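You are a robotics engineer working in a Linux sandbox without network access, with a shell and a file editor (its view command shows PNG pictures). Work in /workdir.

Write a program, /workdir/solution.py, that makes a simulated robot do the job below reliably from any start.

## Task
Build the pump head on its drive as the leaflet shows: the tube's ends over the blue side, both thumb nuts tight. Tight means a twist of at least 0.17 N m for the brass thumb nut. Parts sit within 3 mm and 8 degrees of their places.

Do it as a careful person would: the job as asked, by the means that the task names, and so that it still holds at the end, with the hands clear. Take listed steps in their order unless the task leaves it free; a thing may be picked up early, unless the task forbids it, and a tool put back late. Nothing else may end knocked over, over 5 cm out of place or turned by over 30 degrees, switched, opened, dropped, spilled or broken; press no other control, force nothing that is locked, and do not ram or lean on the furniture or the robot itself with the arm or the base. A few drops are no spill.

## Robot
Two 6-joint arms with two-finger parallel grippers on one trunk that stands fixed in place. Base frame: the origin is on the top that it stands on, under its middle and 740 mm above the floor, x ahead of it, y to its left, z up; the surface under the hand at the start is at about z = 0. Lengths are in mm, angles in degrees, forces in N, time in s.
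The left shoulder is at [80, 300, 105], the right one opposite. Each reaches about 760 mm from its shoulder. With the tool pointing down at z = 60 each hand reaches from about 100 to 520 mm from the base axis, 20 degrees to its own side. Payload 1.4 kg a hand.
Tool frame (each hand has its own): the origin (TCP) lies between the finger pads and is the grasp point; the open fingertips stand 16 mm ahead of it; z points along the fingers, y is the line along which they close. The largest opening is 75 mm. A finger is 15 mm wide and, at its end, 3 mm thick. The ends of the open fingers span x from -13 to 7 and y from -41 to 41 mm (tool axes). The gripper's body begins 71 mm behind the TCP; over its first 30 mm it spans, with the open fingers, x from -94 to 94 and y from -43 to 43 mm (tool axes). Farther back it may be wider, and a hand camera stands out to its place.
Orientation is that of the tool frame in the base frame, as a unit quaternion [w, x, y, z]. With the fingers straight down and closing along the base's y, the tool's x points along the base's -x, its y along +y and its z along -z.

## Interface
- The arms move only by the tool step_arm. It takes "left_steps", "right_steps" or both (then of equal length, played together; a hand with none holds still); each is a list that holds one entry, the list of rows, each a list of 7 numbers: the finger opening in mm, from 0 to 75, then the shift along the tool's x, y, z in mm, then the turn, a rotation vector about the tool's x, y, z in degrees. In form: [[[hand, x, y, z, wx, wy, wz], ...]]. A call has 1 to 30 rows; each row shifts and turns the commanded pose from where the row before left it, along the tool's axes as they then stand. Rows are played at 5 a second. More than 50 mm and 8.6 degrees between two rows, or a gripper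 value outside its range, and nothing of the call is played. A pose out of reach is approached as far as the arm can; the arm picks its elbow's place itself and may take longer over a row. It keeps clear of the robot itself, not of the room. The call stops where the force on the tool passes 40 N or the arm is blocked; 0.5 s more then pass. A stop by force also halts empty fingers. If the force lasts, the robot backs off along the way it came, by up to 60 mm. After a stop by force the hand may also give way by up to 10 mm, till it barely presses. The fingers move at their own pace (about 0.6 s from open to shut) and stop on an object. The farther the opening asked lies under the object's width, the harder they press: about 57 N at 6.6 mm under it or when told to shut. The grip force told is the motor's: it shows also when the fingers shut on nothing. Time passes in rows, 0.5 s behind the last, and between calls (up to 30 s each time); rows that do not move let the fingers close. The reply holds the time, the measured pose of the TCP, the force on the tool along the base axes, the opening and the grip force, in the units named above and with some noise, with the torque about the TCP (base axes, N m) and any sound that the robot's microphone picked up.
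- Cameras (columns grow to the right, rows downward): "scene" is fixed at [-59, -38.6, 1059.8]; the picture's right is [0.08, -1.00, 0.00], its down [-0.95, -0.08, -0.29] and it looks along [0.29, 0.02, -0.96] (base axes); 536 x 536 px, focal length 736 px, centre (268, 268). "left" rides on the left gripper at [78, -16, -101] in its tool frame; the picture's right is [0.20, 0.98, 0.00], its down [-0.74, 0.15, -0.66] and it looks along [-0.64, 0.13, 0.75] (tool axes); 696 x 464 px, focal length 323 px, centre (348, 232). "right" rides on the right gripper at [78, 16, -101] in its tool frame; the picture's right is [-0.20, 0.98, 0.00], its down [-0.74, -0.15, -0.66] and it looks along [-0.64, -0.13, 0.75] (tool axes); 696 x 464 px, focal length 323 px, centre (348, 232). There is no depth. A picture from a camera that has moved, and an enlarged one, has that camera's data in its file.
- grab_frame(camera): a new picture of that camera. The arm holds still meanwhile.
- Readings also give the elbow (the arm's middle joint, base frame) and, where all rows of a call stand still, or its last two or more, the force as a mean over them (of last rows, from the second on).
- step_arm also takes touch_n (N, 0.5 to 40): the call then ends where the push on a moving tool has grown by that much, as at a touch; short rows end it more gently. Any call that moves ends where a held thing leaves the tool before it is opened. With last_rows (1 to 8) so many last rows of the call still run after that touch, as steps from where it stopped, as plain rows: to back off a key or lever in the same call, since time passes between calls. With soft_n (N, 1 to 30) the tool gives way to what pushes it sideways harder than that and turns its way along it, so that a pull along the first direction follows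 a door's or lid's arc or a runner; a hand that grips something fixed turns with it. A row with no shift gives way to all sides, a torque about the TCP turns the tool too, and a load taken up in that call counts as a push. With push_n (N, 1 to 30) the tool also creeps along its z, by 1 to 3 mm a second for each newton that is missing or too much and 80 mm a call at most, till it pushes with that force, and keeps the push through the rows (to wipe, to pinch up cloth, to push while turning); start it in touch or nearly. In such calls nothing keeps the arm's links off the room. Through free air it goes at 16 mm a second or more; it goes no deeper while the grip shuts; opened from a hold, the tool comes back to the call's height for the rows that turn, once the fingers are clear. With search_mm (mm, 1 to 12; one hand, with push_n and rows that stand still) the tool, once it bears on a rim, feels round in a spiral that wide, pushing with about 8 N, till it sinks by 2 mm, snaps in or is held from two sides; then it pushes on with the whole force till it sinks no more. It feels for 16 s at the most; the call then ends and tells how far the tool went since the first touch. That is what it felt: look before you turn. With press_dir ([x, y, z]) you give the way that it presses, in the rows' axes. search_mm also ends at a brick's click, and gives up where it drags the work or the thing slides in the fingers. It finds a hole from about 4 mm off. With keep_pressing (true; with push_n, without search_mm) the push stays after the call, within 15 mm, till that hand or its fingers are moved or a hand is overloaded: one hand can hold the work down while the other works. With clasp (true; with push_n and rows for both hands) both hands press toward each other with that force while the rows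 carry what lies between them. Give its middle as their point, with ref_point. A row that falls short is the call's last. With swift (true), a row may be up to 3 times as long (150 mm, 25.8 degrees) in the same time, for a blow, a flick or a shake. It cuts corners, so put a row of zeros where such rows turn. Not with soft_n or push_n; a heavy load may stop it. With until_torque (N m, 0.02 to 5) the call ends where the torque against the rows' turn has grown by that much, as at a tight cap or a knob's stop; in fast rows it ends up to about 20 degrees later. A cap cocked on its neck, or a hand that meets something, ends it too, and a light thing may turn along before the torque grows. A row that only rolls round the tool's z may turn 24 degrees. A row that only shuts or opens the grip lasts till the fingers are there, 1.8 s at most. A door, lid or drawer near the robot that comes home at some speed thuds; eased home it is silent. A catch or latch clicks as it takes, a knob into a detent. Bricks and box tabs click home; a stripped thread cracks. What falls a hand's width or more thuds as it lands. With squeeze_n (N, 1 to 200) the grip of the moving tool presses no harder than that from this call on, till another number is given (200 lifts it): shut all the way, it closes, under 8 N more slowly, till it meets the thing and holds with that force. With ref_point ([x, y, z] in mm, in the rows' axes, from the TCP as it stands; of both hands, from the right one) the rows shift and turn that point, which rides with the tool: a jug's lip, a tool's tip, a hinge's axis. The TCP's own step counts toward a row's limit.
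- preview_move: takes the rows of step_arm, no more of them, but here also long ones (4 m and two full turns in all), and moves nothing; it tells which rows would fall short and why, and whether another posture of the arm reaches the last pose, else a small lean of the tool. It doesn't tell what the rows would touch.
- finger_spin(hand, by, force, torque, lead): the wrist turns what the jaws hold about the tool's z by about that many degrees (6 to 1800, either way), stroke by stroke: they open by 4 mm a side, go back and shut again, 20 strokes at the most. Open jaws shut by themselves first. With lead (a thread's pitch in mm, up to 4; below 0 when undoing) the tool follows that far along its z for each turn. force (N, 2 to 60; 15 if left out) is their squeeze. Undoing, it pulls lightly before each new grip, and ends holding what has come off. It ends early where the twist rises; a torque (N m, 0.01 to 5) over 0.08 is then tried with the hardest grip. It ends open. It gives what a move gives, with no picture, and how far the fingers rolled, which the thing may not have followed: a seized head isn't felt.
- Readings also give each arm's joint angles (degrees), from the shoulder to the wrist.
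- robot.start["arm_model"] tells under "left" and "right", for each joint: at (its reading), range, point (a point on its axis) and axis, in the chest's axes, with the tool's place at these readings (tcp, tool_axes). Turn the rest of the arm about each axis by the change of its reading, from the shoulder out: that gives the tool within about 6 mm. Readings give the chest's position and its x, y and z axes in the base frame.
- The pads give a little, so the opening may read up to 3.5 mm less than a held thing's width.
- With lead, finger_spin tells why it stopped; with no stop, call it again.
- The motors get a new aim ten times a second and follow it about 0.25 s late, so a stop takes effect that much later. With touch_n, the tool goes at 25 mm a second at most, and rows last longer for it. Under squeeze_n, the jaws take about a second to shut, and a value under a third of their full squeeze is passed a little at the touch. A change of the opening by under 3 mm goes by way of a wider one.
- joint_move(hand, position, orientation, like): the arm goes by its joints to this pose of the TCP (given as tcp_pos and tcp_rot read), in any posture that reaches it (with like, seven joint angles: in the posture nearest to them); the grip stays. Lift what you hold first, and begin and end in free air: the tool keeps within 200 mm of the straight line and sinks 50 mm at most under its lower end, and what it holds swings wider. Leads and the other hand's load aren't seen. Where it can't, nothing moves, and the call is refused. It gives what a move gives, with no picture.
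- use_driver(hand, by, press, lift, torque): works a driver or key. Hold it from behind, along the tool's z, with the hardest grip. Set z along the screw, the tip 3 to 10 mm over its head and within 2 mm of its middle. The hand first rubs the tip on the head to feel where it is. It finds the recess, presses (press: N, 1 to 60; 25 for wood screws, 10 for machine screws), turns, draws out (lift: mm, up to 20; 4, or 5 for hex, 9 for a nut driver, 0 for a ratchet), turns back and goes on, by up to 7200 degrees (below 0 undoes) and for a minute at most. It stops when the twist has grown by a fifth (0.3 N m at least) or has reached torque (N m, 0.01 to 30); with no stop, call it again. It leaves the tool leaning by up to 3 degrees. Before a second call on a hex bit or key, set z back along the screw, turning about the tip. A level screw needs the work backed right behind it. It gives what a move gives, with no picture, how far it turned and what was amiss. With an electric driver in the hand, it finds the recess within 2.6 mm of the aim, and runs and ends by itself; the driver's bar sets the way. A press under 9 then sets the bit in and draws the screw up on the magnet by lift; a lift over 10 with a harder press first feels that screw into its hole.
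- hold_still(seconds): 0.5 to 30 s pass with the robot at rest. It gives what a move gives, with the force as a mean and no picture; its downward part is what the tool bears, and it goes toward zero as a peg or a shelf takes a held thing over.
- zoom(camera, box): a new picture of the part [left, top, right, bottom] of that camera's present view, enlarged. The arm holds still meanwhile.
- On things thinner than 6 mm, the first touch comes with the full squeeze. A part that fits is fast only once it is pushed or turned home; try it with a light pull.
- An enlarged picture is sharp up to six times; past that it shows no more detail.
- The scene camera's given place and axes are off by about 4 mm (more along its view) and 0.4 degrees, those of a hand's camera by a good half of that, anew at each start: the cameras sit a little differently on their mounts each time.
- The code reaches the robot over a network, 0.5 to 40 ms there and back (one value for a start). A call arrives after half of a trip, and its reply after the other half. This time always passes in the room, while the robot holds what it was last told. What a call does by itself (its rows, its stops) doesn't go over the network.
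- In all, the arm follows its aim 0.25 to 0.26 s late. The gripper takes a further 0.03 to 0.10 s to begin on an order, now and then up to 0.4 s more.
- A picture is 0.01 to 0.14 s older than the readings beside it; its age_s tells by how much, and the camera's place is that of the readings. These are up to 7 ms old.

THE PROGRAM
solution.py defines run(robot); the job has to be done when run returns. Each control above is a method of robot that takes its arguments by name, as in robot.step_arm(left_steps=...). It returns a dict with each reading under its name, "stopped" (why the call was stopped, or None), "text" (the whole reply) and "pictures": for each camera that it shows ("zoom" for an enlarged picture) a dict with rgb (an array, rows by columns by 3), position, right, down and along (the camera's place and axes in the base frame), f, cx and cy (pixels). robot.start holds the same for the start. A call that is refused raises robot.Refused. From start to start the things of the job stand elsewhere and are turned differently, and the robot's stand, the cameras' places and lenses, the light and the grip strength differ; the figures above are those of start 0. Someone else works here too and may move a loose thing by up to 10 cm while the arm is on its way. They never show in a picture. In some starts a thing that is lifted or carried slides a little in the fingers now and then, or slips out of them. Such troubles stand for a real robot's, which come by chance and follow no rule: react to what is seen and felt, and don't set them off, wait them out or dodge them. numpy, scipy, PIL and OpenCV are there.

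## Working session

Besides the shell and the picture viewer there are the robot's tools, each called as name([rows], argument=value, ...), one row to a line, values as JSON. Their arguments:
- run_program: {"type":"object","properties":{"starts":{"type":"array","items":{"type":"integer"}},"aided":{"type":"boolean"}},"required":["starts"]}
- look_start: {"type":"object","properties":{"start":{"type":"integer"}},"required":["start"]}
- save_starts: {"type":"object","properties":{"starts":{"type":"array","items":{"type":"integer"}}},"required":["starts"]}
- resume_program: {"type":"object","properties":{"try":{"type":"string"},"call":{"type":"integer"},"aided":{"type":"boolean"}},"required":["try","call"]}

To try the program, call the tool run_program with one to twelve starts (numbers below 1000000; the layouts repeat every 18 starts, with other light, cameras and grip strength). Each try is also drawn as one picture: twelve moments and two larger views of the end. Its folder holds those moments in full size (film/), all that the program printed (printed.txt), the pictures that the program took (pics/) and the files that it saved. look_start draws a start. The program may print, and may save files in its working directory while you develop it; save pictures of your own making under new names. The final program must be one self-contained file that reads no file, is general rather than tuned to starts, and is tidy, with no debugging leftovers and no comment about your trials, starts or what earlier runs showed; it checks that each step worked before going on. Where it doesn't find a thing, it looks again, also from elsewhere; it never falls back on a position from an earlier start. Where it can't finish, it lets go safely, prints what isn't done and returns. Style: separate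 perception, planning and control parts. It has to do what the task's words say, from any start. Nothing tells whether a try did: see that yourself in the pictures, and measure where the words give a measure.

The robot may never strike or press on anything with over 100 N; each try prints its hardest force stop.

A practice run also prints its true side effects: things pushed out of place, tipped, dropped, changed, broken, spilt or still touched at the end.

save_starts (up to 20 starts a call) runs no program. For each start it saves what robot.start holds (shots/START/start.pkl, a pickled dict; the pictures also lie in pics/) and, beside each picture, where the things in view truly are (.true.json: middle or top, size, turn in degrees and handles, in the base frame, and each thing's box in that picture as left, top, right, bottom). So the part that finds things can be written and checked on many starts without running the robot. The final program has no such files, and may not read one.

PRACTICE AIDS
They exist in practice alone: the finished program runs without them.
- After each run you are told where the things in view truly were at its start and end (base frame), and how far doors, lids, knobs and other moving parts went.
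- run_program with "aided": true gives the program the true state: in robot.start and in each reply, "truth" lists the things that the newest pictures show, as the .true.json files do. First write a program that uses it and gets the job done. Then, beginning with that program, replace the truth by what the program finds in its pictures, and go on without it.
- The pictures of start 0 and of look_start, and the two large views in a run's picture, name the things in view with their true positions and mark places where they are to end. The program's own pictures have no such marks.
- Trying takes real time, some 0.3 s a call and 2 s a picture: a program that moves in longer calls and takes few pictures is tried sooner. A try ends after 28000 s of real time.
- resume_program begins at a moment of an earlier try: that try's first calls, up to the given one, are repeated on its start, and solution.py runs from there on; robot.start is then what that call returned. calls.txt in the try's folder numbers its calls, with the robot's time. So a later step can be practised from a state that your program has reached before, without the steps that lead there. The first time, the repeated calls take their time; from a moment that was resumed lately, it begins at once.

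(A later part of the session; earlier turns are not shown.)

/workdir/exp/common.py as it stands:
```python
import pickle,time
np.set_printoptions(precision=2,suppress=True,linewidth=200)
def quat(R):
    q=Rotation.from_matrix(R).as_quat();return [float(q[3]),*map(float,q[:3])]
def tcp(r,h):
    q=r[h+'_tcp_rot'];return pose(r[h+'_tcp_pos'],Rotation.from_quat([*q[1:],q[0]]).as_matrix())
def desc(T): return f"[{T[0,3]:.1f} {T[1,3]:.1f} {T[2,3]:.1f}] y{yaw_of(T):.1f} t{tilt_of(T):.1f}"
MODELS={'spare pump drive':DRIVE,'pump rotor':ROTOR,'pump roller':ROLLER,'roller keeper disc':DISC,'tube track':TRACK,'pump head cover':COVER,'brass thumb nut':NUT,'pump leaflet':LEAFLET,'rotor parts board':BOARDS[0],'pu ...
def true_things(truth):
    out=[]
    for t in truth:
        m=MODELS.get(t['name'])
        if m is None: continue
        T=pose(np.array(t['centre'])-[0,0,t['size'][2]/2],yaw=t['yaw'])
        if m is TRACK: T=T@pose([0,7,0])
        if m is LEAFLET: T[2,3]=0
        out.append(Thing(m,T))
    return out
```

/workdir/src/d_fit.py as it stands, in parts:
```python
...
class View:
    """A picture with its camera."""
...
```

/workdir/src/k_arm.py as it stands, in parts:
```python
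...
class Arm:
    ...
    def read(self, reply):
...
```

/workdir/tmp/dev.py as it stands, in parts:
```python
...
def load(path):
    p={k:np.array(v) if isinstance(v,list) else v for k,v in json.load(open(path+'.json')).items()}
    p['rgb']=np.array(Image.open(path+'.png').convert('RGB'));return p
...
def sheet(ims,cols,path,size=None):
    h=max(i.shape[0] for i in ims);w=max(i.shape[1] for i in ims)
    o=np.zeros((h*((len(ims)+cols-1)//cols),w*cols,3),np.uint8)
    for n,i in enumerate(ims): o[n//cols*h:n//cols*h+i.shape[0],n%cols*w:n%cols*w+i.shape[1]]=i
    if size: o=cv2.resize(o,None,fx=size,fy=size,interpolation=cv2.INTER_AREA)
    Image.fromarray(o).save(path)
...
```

run_program(starts=[18,19,20,21,22,23,24,25,26], aided=true)

```text
start 18: the program ran to its end; ended at 15 s after 33 calls; force stops 0; side effects: none; picture: runs/018_start18/film.png
truly, at the start (base frame, mm): spare pump drive middle [244.0, 62.0, 53.0], turned -18.0 degrees; pump rotor middle [189.0, 279.0, 19.0], turned -38.0 degrees; pump roller middle [102.0, 37.0, 8.0], turned -170.0 degrees; pump roller middle [416.0, 263.0, 8.0], turned 169.0 degrees; pump roller middle [413.0, 85.0, 8.0], turned -126.0 degrees; roller keeper disc middle [322.0, 226.0, 18.0], turned -109.0 degrees; tube track middle [201.0, -152.0, 23.0], turned -135.0 degrees; pump head cover middle [341.0, -248.0, 28.0], turned -99.0 degrees; brass thumb nut middle [402.0, -63.0, 8.0], turned 148.0 degrees; brass thumb nut middle [464.0, -249.0, 8.0], turned -98.0 degrees; rotor parts board middle [290.0, 274.0, 8.0], turned -89.0 degrees; pump housing board middle [269.0, -237.0, 8.0], turned -99.0 degrees; yellow spill cloth middle [476.0, 484.0, 21.0], its own corners [[498.0, 519.0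, 3.0], [463.0, 588.0, 14.0], [392.0, 454.0, 3.0], [527.0, 362.0, 3.0]], 36% lying open; white spill cloth middle [289.0, 508.0, 18.0], its own corners [[362.0, 527.0, 3.0], [244.0, 467.0, 3.0], [165.0, 573.0, 3.0], [405.0, 571.0, 3.0]], 45% lying open; pump leaflet middle [558.0, 44.0, 133.0], turned -95.0 degrees
truly, at the end (base frame, mm): spare pump drive middle [244.0, 62.0, 53.0], turned -18.0 degrees; pump rotor middle [189.0, 279.0, 19.0], turned -38.0 degrees; pump roller middle [102.0, 37.0, 8.0], turned -170.0 degrees; pump roller middle [416.0, 263.0, 8.0], turned 169.0 degrees; pump roller middle [413.0, 85.0, 8.0], turned -126.0 degrees; roller keeper disc middle [322.0, 226.0, 18.0], turned -109.0 degrees; tube track middle [201.0, -152.0, 23.0], turned -135.0 degrees; pump head cover middle [341.0, -248.0, 28.0], turned -99.0 degrees; brass thumb nut middle [402.0, -63.0, 8.0], turned 148.0 degrees; brass thumb nut middle [464.0, -249.0, 8.0], turned -98.0 degrees; rotor parts board middle [290.0, 274.0, 8.0], turned -89.0 degrees; pump housing board middle [269.0, -237.0, 8.0], turned -99.0 degrees; white spill cloth middle [289.0, 508.0, 18.0], its own corners [[362.0, 527.0, 3.0], [244.0, 467.0, 3.0], [165.0, 573.0, 3.0], [405.0, 571.0, 3.0]], 45% lying open; yellow spill cloth middle [476.0, 484.0, 21.0], its own corners [[498.0, 519.0, 3.0], [463.0, 588.0, 14.0], [392.0, 454.0, 3.0], [527.0, 362.0, 3.0]], 36% lying open; pump leaflet middle [558.0, 44.0, 133.0], turned -95.0 degrees
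['0.89 [ 5.18 -1.25  0.71]', '0.90 [-1.51 -2.62 -0.55]']

start 19: the program ran to its end; ended at 14 s after 33 calls; force stops 0; side effects: none; picture: runs/018_start19/film.png
truly, at the start (base frame, mm): spare pump drive middle [261.0, -36.0, 53.0], turned -77.0 degrees; pump rotor middle [148.0, 262.0, 16.0], turned 6.0 degrees; pump roller middle [142.0, -82.0, 8.0], turned -27.0 degrees; pump roller middle [147.0, 35.0, 8.0], turned 170.0 degrees; pump roller middle [404.0, -49.0, 8.0], turned -108.0 degrees; roller keeper disc middle [320.0, 153.0, 18.0], turned -119.0 degrees; tube track middle [228.0, -274.0, 23.0], turned -89.0 degrees; pump head cover middle [397.0, -327.0, 25.0], turned -127.0 degrees; brass thumb nut middle [113.0, -203.0, 8.0], turned -135.0 degrees; brass thumb nut middle [219.0, -436.0, 8.0], turned -140.0 degrees; pump housing board middle [289.0, -273.0, 8.0], turned -89.0 degrees; rotor parts board middle [296.0, 206.0, 8.0], turned -99.0 degrees; yellow spill cloth middle [476.0, 434.0, 21.0], its own corners [[498.0, 469.0, 3.0], [463.0, 538.0, 14.0], [392.0, 404.0, 3.0], [527.0, 312.0, 3.0]], 36% lying open; white spill cloth middle [289.0, 458.0, 18.0], its own corners [[362.0, 477.0, 3.0], [244.0, 417.0, 3.0], [165.0, 523.0, 3.0], [405.0, 521.0, 3.0]], 45% lying open; pump leaflet middle [555.0, -16.0, 133.0], turned -94.0 degrees
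truly, at the end (base frame, mm): spare pump drive middle [261.0, -36.0, 53.0], turned -77.0 degrees; pump rotor middle [148.0, 262.0, 16.0], turned 6.0 degrees; pump roller middle [142.0, -82.0, 8.0], turned -27.0 degrees; pump roller middle [147.0, 35.0, 8.0], turned 170.0 degrees; pump roller middle [404.0, -49.0, 8.0], turned -108.0 degrees; roller keeper disc middle [320.0, 153.0, 18.0], turned -119.0 degrees; tube track middle [228.0, -274.0, 23.0], turned -89.0 degrees; pump head cover middle [397.0, -327.0, 25.0], turned -127.0 degrees; brass thumb nut middle [113.0, -203.0, 8.0], turned -135.0 degrees; brass thumb nut middle [219.0, -436.0, 8.0], turned -140.0 degrees; pump housing board middle [289.0, -273.0, 8.0], turned -89.0 degrees; white spill cloth middle [289.0, 458.0, 18.0], its own corners [[362.0, 477.0, 3.0], [244.0, 417.0, 3.0], [165.0, 523.0, 3.0], [405.0, 521.0, 3.0]], 45% lying open; rotor parts board middle [296.0, 206.0, 8.0], turned -99.0 degrees; yellow spill cloth middle [476.0, 434.0, 21.0], its own corners [[498.0, 469.0, 3.0], [463.0, 538.0, 14.0], [392.0, 404.0, 3.0], [527.0, 312.0, 3.0]], 36% lying open
['0.86 [0.16 2.21 6.94]', '0.89 [ 4.17 -0.37 -2.98]']

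start 20: the program ran to its end; ended at 15 s after 33 calls; force stops 0; side effects: none; picture: runs/018_start20/film.png
truly, at the start (base frame, mm): spare pump drive middle [343.0, 147.0, 53.0], turned 155.0 degrees; pump rotor middle [171.0, 398.0, 16.0], turned -36.0 degrees; pump roller middle [414.0, 316.0, 8.0], turned 89.0 degrees; pump roller middle [396.0, 269.0, 8.0], turned 172.0 degrees; pump roller middle [173.0, 191.0, 8.0], turned 171.0 degrees; roller keeper disc middle [317.0, 319.0, 18.0], turned -110.0 degrees; tube track middle [-11.0, -119.0, 17.0], turned -71.0 degrees; pump head cover middle [282.0, -1.0, 15.0], turned 2.0 degrees; brass thumb nut middle [325.0, -282.0, 8.0], turned -90.0 degrees; brass thumb nut middle [339.0, -223.0, 14.0], turned 31.0 degrees; rotor parts board middle [285.0, 367.0, 8.0], turned -90.0 degrees; pump housing board middle [290.0, -129.0, 8.0], turned -83.0 degrees; pump leaflet middle [574.0, 135.0, 133.0], turned -87.0 degrees; yellow spill cloth middle [476.0, 584.0, 21.0], its own corners [[498.0, 619.0, 3.0], [463.0, 688.0, 14.0], [392.0, 554.0, 3.0], [527.0, 462.0, 3.0]], 36% lying open; white spill cloth middle [289.0, 608.0, 18.0], its own corners [[362.0, 627.0, 3.0], [244.0, 567.0, 3.0], [165.0, 673.0, 3.0], [405.0, 671.0, 3.0]], 45% lying open
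truly, at the end (base frame, mm): spare pump drive middle [343.0, 147.0, 53.0], turned 155.0 degrees; pump roller middle [414.0, 316.0, 8.0], turned 89.0 degrees; pump roller middle [396.0, 269.0, 8.0], turned 172.0 degrees; pump roller middle [173.0, 191.0, 8.0], turned 171.0 degrees; roller keeper disc middle [317.0, 319.0, 18.0], turned -110.0 degrees; tube track middle [-11.0, -119.0, 17.0], turned -71.0 degrees; pump head cover middle [282.0, -1.0, 15.0], turned 2.0 degrees; brass thumb nut middle [325.0, -282.0, 8.0], turned -90.0 degrees; brass thumb nut middle [339.0, -223.0, 14.0], turned 31.0 degrees; rotor parts board middle [285.0, 367.0, 8.0], turned -90.0 degrees; pump housing board middle [290.0, -129.0, 8.0], turned -83.0 degrees; white spill cloth middle [289.0, 608.0, 18.0], its own corners [[362.0, 627.0, 3.0], [244.0, 567.0, 3.0], [165.0, 673.0, 3.0], [405.0, 671.0, 3.0]], 45% lying open; yellow spill cloth middle [476.0, 584.0, 21.0], its own corners [[498.0, 619.0, 3.0], [463.0, 688.0, 14.0], [392.0, 554.0, 3.0], [527.0, 462.0, 3.0]], 36% lying open; pump leaflet middle [574.0, 135.0, 133.0], turned -87.0 degrees
['0.90 [-0.19 -1.9   2.95]', '0.89 [ 2.57  2.56 -0.27]']

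start 21: the program ran to its end; ended at 15 s after 33 calls; force stops 0; side effects: none; picture: runs/018_start21/film.png
truly, at the start (base frame, mm): spare pump drive middle [310.0, 82.0, 53.0], turned -86.0 degrees; pump rotor middle [238.0, 332.0, 20.0], turned 0.0 degrees; pump roller middle [193.0, 141.0, 8.0], turned -20.0 degrees; pump roller middle [469.0, 138.0, 8.0], turned -70.0 degrees; pump roller middle [142.0, 210.0, 8.0], turned -1.0 degrees; roller keeper disc middle [360.0, 253.0, 18.0], turned -108.0 degrees; tube track middle [140.0, 30.0, 17.0], turned 51.0 degrees; pump head cover middle [437.0, 16.0, 12.0], turned -96.0 degrees; brass thumb nut middle [429.0, -296.0, 14.0], turned -108.0 degrees; brass thumb nut middle [312.0, -261.0, 14.0], turned -132.0 degrees; rotor parts board middle [327.0, 300.0, 8.0], turned -88.0 degrees; pump housing board middle [343.0, -204.0, 8.0], turned -86.0 degrees; white spill cloth middle [339.0, 558.0, 18.0], its own corners [[412.0, 577.0, 3.0], [294.0, 517.0, 3.0], [215.0, 623.0, 3.0], [455.0, 621.0, 3.0]], 45% lying open; yellow spill cloth middle [526.0, 534.0, 21.0], its own corners [[548.0, 569.0, 3.0], [513.0, 638.0, 14.0], [442.0, 504.0, 3.0], [577.0, 412.0, 3.0]], 36% lying open; pump leaflet middle [616.0, 97.0, 133.0], turned -94.0 degrees
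truly, at the end (base frame, mm): spare pump drive middle [310.0, 82.0, 53.0], turned -86.0 degrees; pump rotor middle [238.0, 332.0, 20.0], turned 0.0 degrees; pump roller middle [193.0, 141.0, 8.0], turned -20.0 degrees; pump roller middle [469.0, 138.0, 8.0], turned -70.0 degrees; pump roller middle [142.0, 210.0, 8.0], turned -1.0 degrees; roller keeper disc middle [360.0, 253.0, 18.0], turned -108.0 degrees; tube track middle [140.0, 30.0, 17.0], turned 51.0 degrees; pump head cover middle [437.0, 16.0, 12.0], turned -96.0 degrees; brass thumb nut middle [429.0, -296.0, 14.0], turned -108.0 degrees; brass thumb nut middle [312.0, -261.0, 14.0], turned -132.0 degrees; rotor parts board middle [327.0, 300.0, 8.0], turned -88.0 degrees; pump housing board middle [343.0, -204.0, 8.0], turned -86.0 degrees; white spill cloth middle [339.0, 558.0, 18.0], its own corners [[412.0, 577.0, 3.0], [294.0, 517.0, 3.0], [215.0, 623.0, 3.0], [455.0, 621.0, 3.0]], 45% lying open; yellow spill cloth middle [526.0, 534.0, 21.0], its own corners [[548.0, 569.0, 3.0], [513.0, 638.0, 14.0], [442.0, 504.0, 3.0], [577.0, 412.0, 3.0]], 36% lying open
['0.90 [-0.33  0.67  0.68]', '0.90 [ 2.46  1.24 -1.87]']

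start 22: the program ran to its end; ended at 15 s after 33 calls; force stops 0; side effects: none; picture: runs/018_start22/film.png
truly, at the start (base frame, mm): spare pump drive middle [183.0, -136.0, 53.0], turned -155.0 degrees; pump rotor middle [202.0, 65.0, 16.0], turned 100.0 degrees; pump roller middle [470.0, 181.0, 8.0], turned -59.0 degrees; pump roller middle [336.0, -172.0, 8.0], turned 120.0 degrees; pump roller middle [64.0, 50.0, 8.0], turned -20.0 degrees; roller keeper disc middle [342.0, 58.0, 18.0], turned -112.0 degrees; tube track middle [84.0, -534.0, 17.0], turned 17.0 degrees; pump head cover middle [394.0, -472.0, 18.0], turned -8.0 degrees; brass thumb nut middle [347.0, -93.0, 8.0], turned 137.0 degrees; brass thumb nut middle [178.0, -314.0, 8.0], turned 163.0 degrees; white spill cloth middle [339.0, 358.0, 18.0], its own corners [[412.0, 377.0, 3.0], [294.0, 317.0, 3.0], [215.0, 423.0, 3.0], [455.0, 421.0, 3.0]], 45% lying open; pump housing board middle [349.0, -394.0, 8.0], turned -81.0 degrees; yellow spill cloth middle [526.0, 334.0, 21.0], its own corners [[548.0, 369.0, 3.0], [513.0, 438.0, 14.0], [442.0, 304.0, 3.0], [577.0, 212.0, 3.0]], 36% lying open; rotor parts board middle [312.0, 107.0, 8.0], turned -92.0 degrees; pump leaflet middle [627.0, -115.0, 133.0], turned -88.0 degrees; folded teal scrub top middle [169.0, 636.0, 29.0], turned -89.0 degrees
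truly, at the end (base frame, mm): spare pump drive middle [183.0, -136.0, 53.0], turned -155.0 degrees; pump rotor middle [202.0, 65.0, 16.0], turned 100.0 degrees; pump roller middle [470.0, 181.0, 8.0], turned -59.0 degrees; pump roller middle [336.0, -172.0, 8.0], turned 120.0 degrees; pump roller middle [64.0, 50.0, 8.0], turned -20.0 degrees; roller keeper disc middle [342.0, 58.0, 18.0], turned -112.0 degrees; tube track middle [84.0, -534.0, 17.0], turned 17.0 degrees; pump head cover middle [394.0, -472.0, 18.0], turned -8.0 degrees; brass thumb nut middle [347.0, -93.0, 8.0], turned 137.0 degrees; brass thumb nut middle [178.0, -314.0, 8.0], turned 163.0 degrees; white spill cloth middle [339.0, 358.0, 18.0], its own corners [[412.0, 377.0, 3.0], [294.0, 317.0, 3.0], [215.0, 423.0, 3.0], [455.0, 421.0, 3.0]], 45% lying open; pump housing board middle [349.0, -394.0, 8.0], turned -81.0 degrees; rotor parts board middle [312.0, 107.0, 8.0], turned -92.0 degrees; yellow spill cloth middle [526.0, 334.0, 21.0], its own corners [[548.0, 369.0, 3.0], [513.0, 438.0, 14.0], [442.0, 304.0, 3.0], [577.0, 212.0, 3.0]], 36% lying open; folded teal scrub top middle [169.0, 636.0, 29.0], turned -89.0 degrees
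['0.87 [-1.19 -1.79  5.04]', '0.83 [-0.23  2.69  0.91]']

start 23: the program ran to its end; ended at 14 s after 33 calls; force stops 0; side effects: none; picture: runs/018_start23/film.png
truly, at the start (base frame, mm): spare pump drive middle [299.0, 66.0, 53.0], turned 99.0 degrees; pump rotor middle [195.0, 257.0, 16.0], turned 126.0 degrees; pump roller middle [140.0, 159.0, 8.0], turned -64.0 degrees; pump roller middle [206.0, 387.0, 8.0], turned 114.0 degrees; pump roller middle [198.0, 21.0, 8.0], turned 18.0 degrees; roller keeper disc middle [370.0, 262.0, 18.0], turned -107.0 degrees; tube track middle [284.0, -177.0, 23.0], turned -80.0 degrees; pump head cover middle [443.0, -250.0, 20.0], turned -93.0 degrees; brass thumb nut middle [287.0, -348.0, 8.0], turned -60.0 degrees; brass thumb nut middle [112.0, -183.0, 8.0], turned -102.0 degrees; rotor parts board middle [336.0, 309.0, 8.0], turned -87.0 degrees; pump housing board middle [345.0, -166.0, 8.0], turned -80.0 degrees; white spill cloth middle [339.0, 558.0, 18.0], its own corners [[412.0, 577.0, 3.0], [294.0, 517.0, 3.0], [215.0, 623.0, 3.0], [455.0, 621.0, 3.0]], 45% lying open; yellow spill cloth middle [526.0, 534.0, 21.0], its own corners [[548.0, 569.0, 3.0], [513.0, 638.0, 14.0], [442.0, 504.0, 3.0], [577.0, 412.0, 3.0]], 36% lying open; pump leaflet middle [623.0, 81.0, 133.0], turned -89.0 degrees
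truly, at the end (base frame, mm): spare pump drive middle [299.0, 66.0, 53.0], turned 99.0 degrees; pump rotor middle [195.0, 257.0, 16.0], turned 126.0 degrees; pump roller middle [140.0, 159.0, 8.0], turned -64.0 degrees; pump roller middle [198.0, 21.0, 8.0], turned 18.0 degrees; roller keeper disc middle [370.0, 262.0, 18.0], turned -107.0 degrees; tube track middle [284.0, -177.0, 23.0], turned -80.0 degrees; pump head cover middle [443.0, -250.0, 20.0], turned -93.0 degrees; brass thumb nut middle [287.0, -348.0, 8.0], turned -60.0 degrees; brass thumb nut middle [112.0, -183.0, 8.0], turned -102.0 degrees; rotor parts board middle [336.0, 309.0, 8.0], turned -87.0 degrees; pump housing board middle [345.0, -166.0, 8.0], turned -80.0 degrees; white spill cloth middle [339.0, 558.0, 18.0], its own corners [[412.0, 577.0, 3.0], [294.0, 517.0, 3.0], [215.0, 623.0, 3.0], [455.0, 621.0, 3.0]], 45% lying open; yellow spill cloth middle [526.0, 534.0, 21.0], its own corners [[548.0, 569.0, 3.0], [513.0, 638.0, 14.0], [442.0, 504.0, 3.0], [577.0, 412.0, 3.0]], 36% lying open
['0.88 [-0.66  2.28 -0.8 ]', '0.87 [4.23 1.21 0.79]']

start 24: the program ran to its end; ended at 15 s after 33 calls; force stops 0; side effects: none; picture: runs/018_start24/film.png
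truly, at the start (base frame, mm): spare pump drive middle [169.0, 106.0, 53.0], turned -172.0 degrees; pump rotor middle [474.0, 327.0, 16.0], turned -71.0 degrees; pump roller middle [205.0, 213.0, 8.0], turned 141.0 degrees; pump roller middle [450.0, 250.0, 8.0], turned -178.0 degrees; pump roller middle [443.0, 99.0, 8.0], turned 34.0 degrees; roller keeper disc middle [351.0, 281.0, 18.0], turned -117.0 degrees; tube track middle [299.0, -230.0, 23.0], turned 175.0 degrees; pump head cover middle [211.0, -355.0, 12.0], turned -159.0 degrees; brass thumb nut middle [333.0, 172.0, 8.0], turned 130.0 degrees; brass thumb nut middle [364.0, 70.0, 8.0], turned -145.0 degrees; rotor parts board middle [325.0, 332.0, 8.0], turned -97.0 degrees; pump housing board middle [323.0, -196.0, 8.0], turned -93.0 degrees; white spill cloth middle [339.0, 558.0, 18.0], its own corners [[412.0, 577.0, 3.0], [294.0, 517.0, 3.0], [215.0, 623.0, 3.0], [455.0, 621.0, 3.0]], 45% lying open; yellow spill cloth middle [526.0, 534.0, 21.0], its own corners [[548.0, 569.0, 3.0], [513.0, 638.0, 14.0], [442.0, 504.0, 3.0], [577.0, 412.0, 3.0]], 36% lying open; pump leaflet middle [619.0, 97.0, 133.0], turned -89.0 degrees
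truly, at the end (base frame, mm): spare pump drive middle [169.0, 106.0, 53.0], turned -172.0 degrees; pump rotor middle [474.0, 327.0, 16.0], turned -71.0 degrees; pump roller middle [205.0, 213.0, 8.0], turned 141.0 degrees; pump roller middle [450.0, 250.0, 8.0], turned -178.0 degrees; pump roller middle [443.0, 99.0, 8.0], turned 34.0 degrees; roller keeper disc middle [351.0, 281.0, 18.0], turned -117.0 degrees; tube track middle [299.0, -230.0, 23.0], turned 175.0 degrees; pump head cover middle [211.0, -355.0, 12.0], turned -159.0 degrees; brass thumb nut middle [333.0, 172.0, 8.0], turned 130.0 degrees; brass thumb nut middle [364.0, 70.0, 8.0], turned -145.0 degrees; rotor parts board middle [325.0, 332.0, 8.0], turned -97.0 degrees; pump housing board middle [323.0, -196.0, 8.0], turned -93.0 degrees; white spill cloth middle [339.0, 558.0, 18.0], its own corners [[412.0, 577.0, 3.0], [294.0, 517.0, 3.0], [215.0, 623.0, 3.0], [455.0, 621.0, 3.0]], 45% lying open; yellow spill cloth middle [526.0, 534.0, 21.0], its own corners [[548.0, 569.0, 3.0], [513.0, 638.0, 14.0], [442.0, 504.0, 3.0], [577.0, 412.0, 3.0]], 36% lying open
['0.84 [-0.26  2.96  0.49]', '0.90 [ 4.12 -2.1  -1.92]']

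start 25: the program ran to its end; ended at 14 s after 33 calls; force stops 0; side effects: none; picture: runs/018_start25/film.png
truly, at the start (base frame, mm): spare pump drive middle [333.0, 182.0, 53.0], turned -123.0 degrees; pump rotor middle [180.0, 198.0, 16.0], turned -174.0 degrees; pump roller middle [460.0, 205.0, 8.0], turned 6.0 degrees; pump roller middle [154.0, 374.0, 8.0], turned -63.0 degrees; pump roller middle [174.0, 451.0, 8.0], turned 144.0 degrees; roller keeper disc middle [367.0, 369.0, 18.0], turned -110.0 degrees; pump head cover middle [476.0, -129.0, 21.0], turned -14.0 degrees; brass thumb nut middle [442.0, 1.0, 14.0], turned 86.0 degrees; brass thumb nut middle [138.0, -109.0, 8.0], turned -19.0 degrees; rotor parts board middle [335.0, 417.0, 8.0], turned -90.0 degrees; pump leaflet middle [624.0, 166.0, 133.0], turned -92.0 degrees; pump housing board middle [336.0, -65.0, 8.0], turned -104.0 degrees; yellow spill cloth middle [526.0, 634.0, 21.0], its own corners [[548.0, 669.0, 3.0], [513.0, 738.0, 14.0], [442.0, 604.0, 3.0], [577.0, 512.0, 3.0]], 36% lying open; white spill cloth middle [339.0, 658.0, 18.0], its own corners [[412.0, 677.0, 3.0], [294.0, 617.0, 3.0], [215.0, 723.0, 3.0], [455.0, 721.0, 3.0]], 45% lying open
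truly, at the end (base frame, mm): spare pump drive middle [333.0, 182.0, 53.0], turned -123.0 degrees; pump rotor middle [180.0, 198.0, 16.0], turned -174.0 degrees; pump roller middle [460.0, 205.0, 8.0], turned 6.0 degrees; pump roller middle [154.0, 374.0, 8.0], turned -63.0 degrees; pump roller middle [174.0, 451.0, 8.0], turned 144.0 degrees; roller keeper disc middle [367.0, 369.0, 18.0], turned -110.0 degrees; tube track middle [285.0, -217.0, 17.0], turned -125.0 degrees; pump head cover middle [476.0, -129.0, 21.0], turned -14.0 degrees; brass thumb nut middle [442.0, 1.0, 14.0], turned 86.0 degrees; brass thumb nut middle [138.0, -109.0, 8.0], turned -19.0 degrees; rotor parts board middle [335.0, 417.0, 8.0], turned -90.0 degrees; pump housing board middle [336.0, -65.0, 8.0], turned -104.0 degrees; white spill cloth middle [339.0, 658.0, 18.0], its own corners [[412.0, 677.0, 3.0], [294.0, 617.0, 3.0], [215.0, 723.0, 3.0], [455.0, 721.0, 3.0]], 45% lying open; pump leaflet middle [624.0, 166.0, 133.0], turned -92.0 degrees
['0.79 [ 0.44 -0.55 -2.56]', '0.90 [2.22 2.1  0.15]']

start 26: the program ran to its end; ended at 14 s after 33 calls; force stops 0; side effects: none; picture: runs/018_start26/film.png
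truly, at the start (base frame, mm): spare pump drive middle [292.0, -133.0, 53.0], turned -172.0 degrees; pump rotor middle [191.0, 138.0, 19.0], turned 22.0 degrees; pump roller middle [117.0, 159.0, 8.0], turned 130.0 degrees; pump roller middle [433.0, 150.0, 8.0], turned 107.0 degrees; pump roller middle [321.0, -11.0, 8.0], turned -122.0 degrees; roller keeper disc middle [323.0, 121.0, 18.0], turned -114.0 degrees; tube track middle [181.0, -519.0, 17.0], turned 152.0 degrees; pump head cover middle [427.0, -354.0, 24.0], turned 23.0 degrees; brass thumb nut middle [380.0, -10.0, 8.0], turned -128.0 degrees; brass thumb nut middle [139.0, -232.0, 8.0], turned 151.0 degrees; yellow spill cloth middle [476.0, 384.0, 21.0], its own corners [[498.0, 419.0, 3.0], [463.0, 488.0, 14.0], [392.0, 354.0, 3.0], [527.0, 262.0, 3.0]], 36% lying open; pump housing board middle [299.0, -350.0, 8.0], turned -84.0 degrees; white spill cloth middle [289.0, 408.0, 18.0], its own corners [[362.0, 427.0, 3.0], [244.0, 367.0, 3.0], [165.0, 473.0, 3.0], [405.0, 471.0, 3.0]], 45% lying open; rotor parts board middle [295.0, 171.0, 8.0], turned -94.0 degrees; pump leaflet middle [564.0, -59.0, 133.0], turned -88.0 degrees
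truly, at the end (base frame, mm): spare pump drive middle [292.0, -133.0, 53.0], turned -172.0 degrees; pump rotor middle [191.0, 138.0, 19.0], turned 22.0 degrees; pump roller middle [117.0, 159.0, 8.0], turned 130.0 degrees; pump roller middle [433.0, 150.0, 8.0], turned 107.0 degrees; pump roller middle [321.0, -11.0, 8.0], turned -122.0 degrees; roller keeper disc middle [323.0, 121.0, 18.0], turned -114.0 degrees; tube track middle [181.0, -519.0, 17.0], turned 152.0 degrees; pump head cover middle [427.0, -354.0, 24.0], turned 23.0 degrees; brass thumb nut middle [380.0, -10.0, 8.0], turned -128.0 degrees; brass thumb nut middle [139.0, -232.0, 8.0], turned 151.0 degrees; white spill cloth middle [289.0, 408.0, 18.0], its own corners [[362.0, 427.0, 3.0], [244.0, 367.0, 3.0], [165.0, 473.0, 3.0], [405.0, 471.0, 3.0]], 45% lying open; pump housing board middle [299.0, -350.0, 8.0], turned -84.0 degrees; rotor parts board middle [295.0, 171.0, 8.0], turned -94.0 degrees; yellow spill cloth middle [476.0, 384.0, 21.0], its own corners [[498.0, 419.0, 3.0], [463.0, 488.0, 14.0], [392.0, 354.0, 3.0], [527.0, 262.0, 3.0]], 36% lying open; folded teal scrub top middle [119.0, 686.0, 29.0], turned -89.0 degrees; pump leaflet middle [564.0, -59.0, 133.0], turned -88.0 degrees
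['0.90 [ 2.31 -2.39  3.86]', '0.88 [ 2.66  0.56 -1.09]']
```

```bash
cd /workdir; cat > tmp/sv.py <<'E'
exec(open('/workdir/tmp/dev.py').read())
def survey(s):
    d=pickle.load(open(glob.glob(f'/workdir/runs/01[89]_start{s}/survey.pkl')[0],'rb'))
    views={}
    for x in d['shots']:
        rgb=cv2.imdecode(np.frombuffer(x['jpg'],np.uint8),1)
        v=View(dict(rgb=rgb,f=x['f'],cx=x['centre'][0],cy=x['centre'][1]),x['balance'],x['frame']);v.joints=x['joints'];views[x['name']]=v
    return views,d
def im8(v,k=1.0): return cv2.resize(np.clip(v.rgb,0,255).astype(np.uint8),None,fx=k,fy=k,interpolation=cv2.INTER_AREA)
E
python3 - <<'E'
exec(open('tmp/sv.py').read())
sheet([im8(survey(s)[0]['scene'],.33) for s in range(18,27)],3,'tmp/a.png')
E
```

```text
(no output)
```

View /workdir/tmp/a.png

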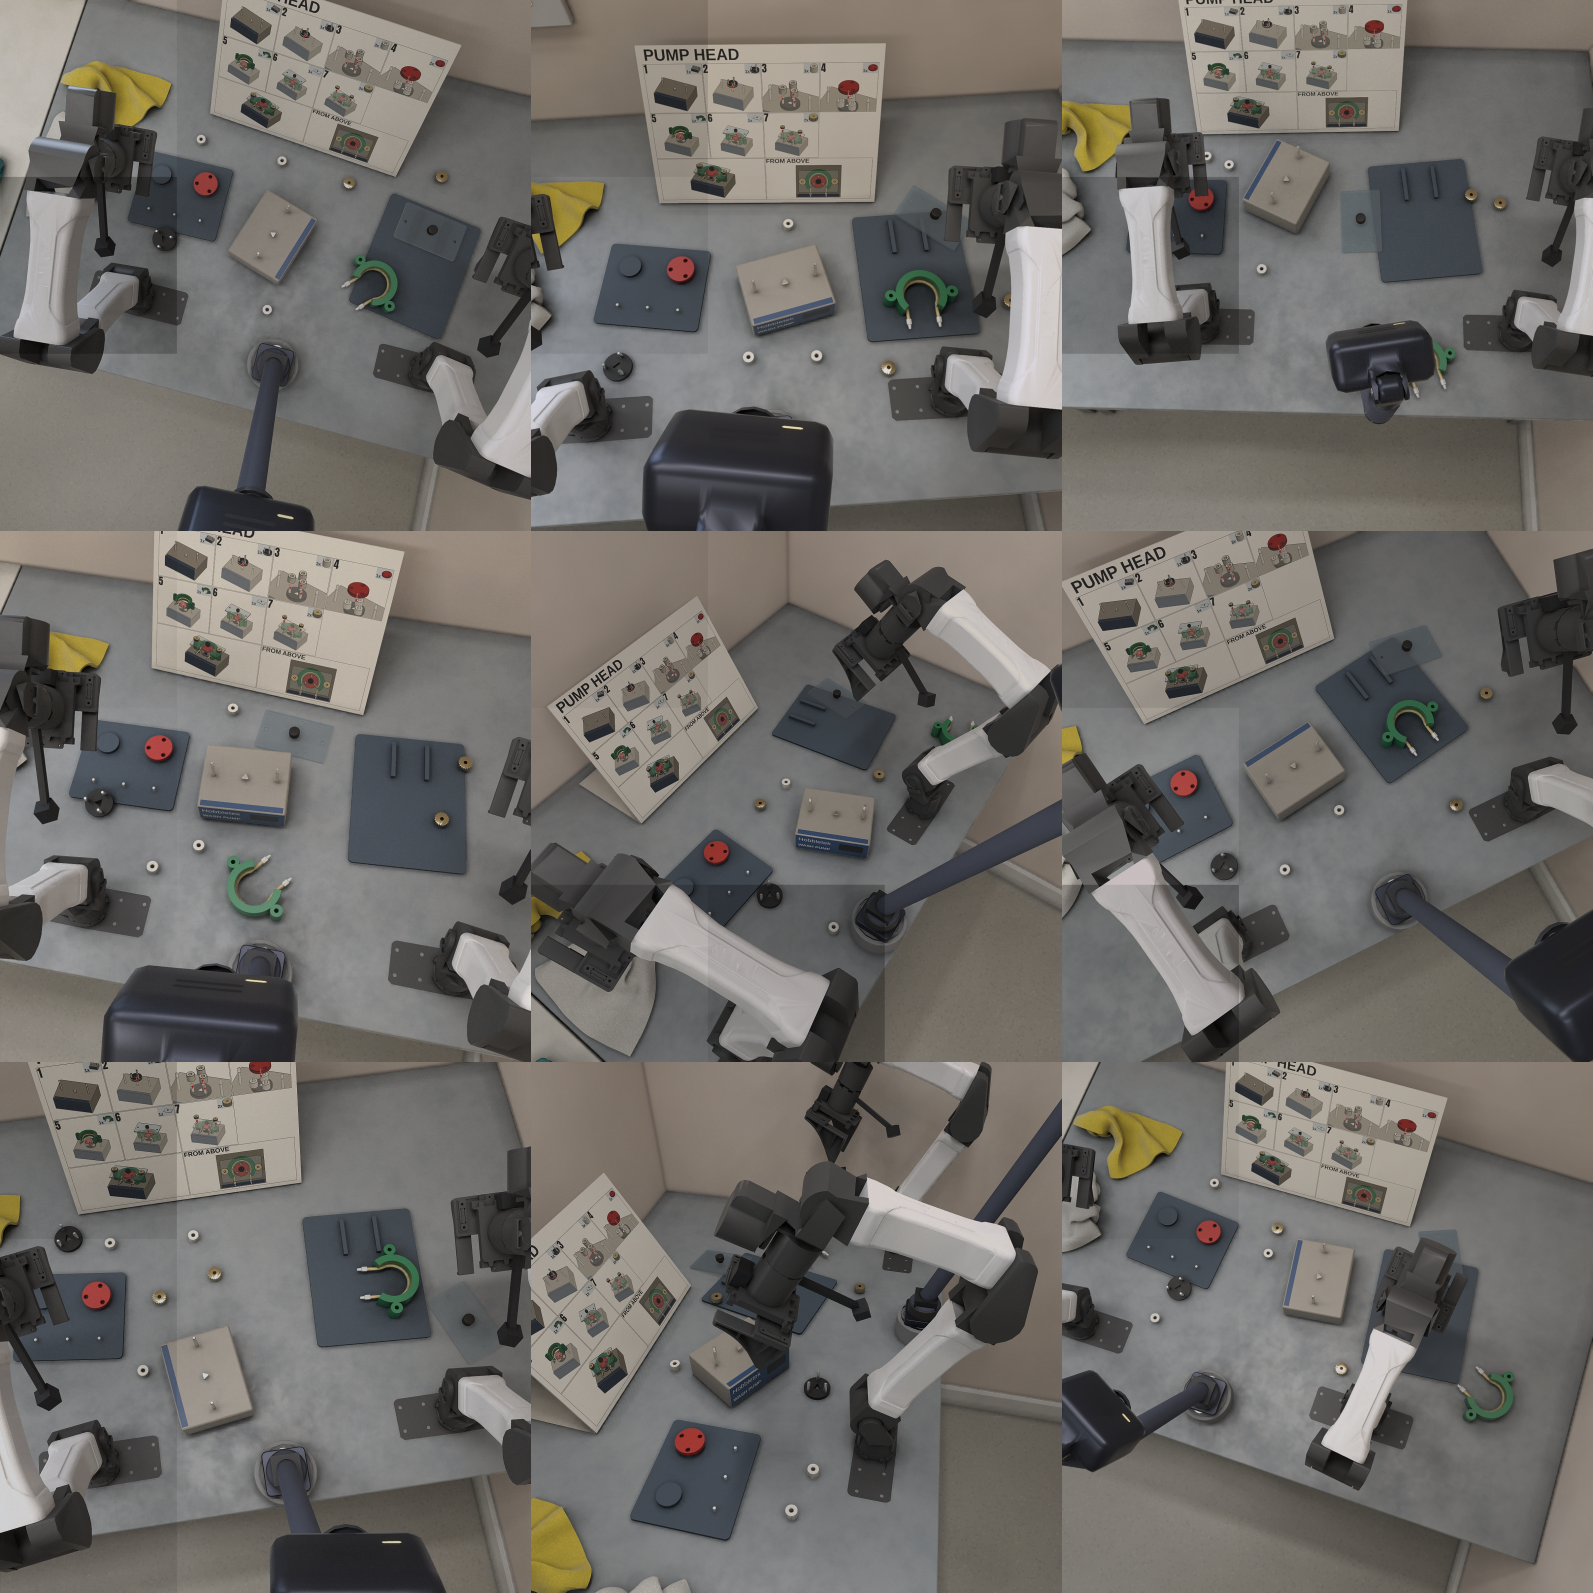

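```bash
cd /workdir; python3 - <<'E'
exec(open('tmp/sv.py').read())
sheet([im8(survey(s)[0][n],.28) for s in (20,22,25) for n in ('left0','left1','right1','right0')],4,'tmp/a.png')
E
```

```text
(no output)
```

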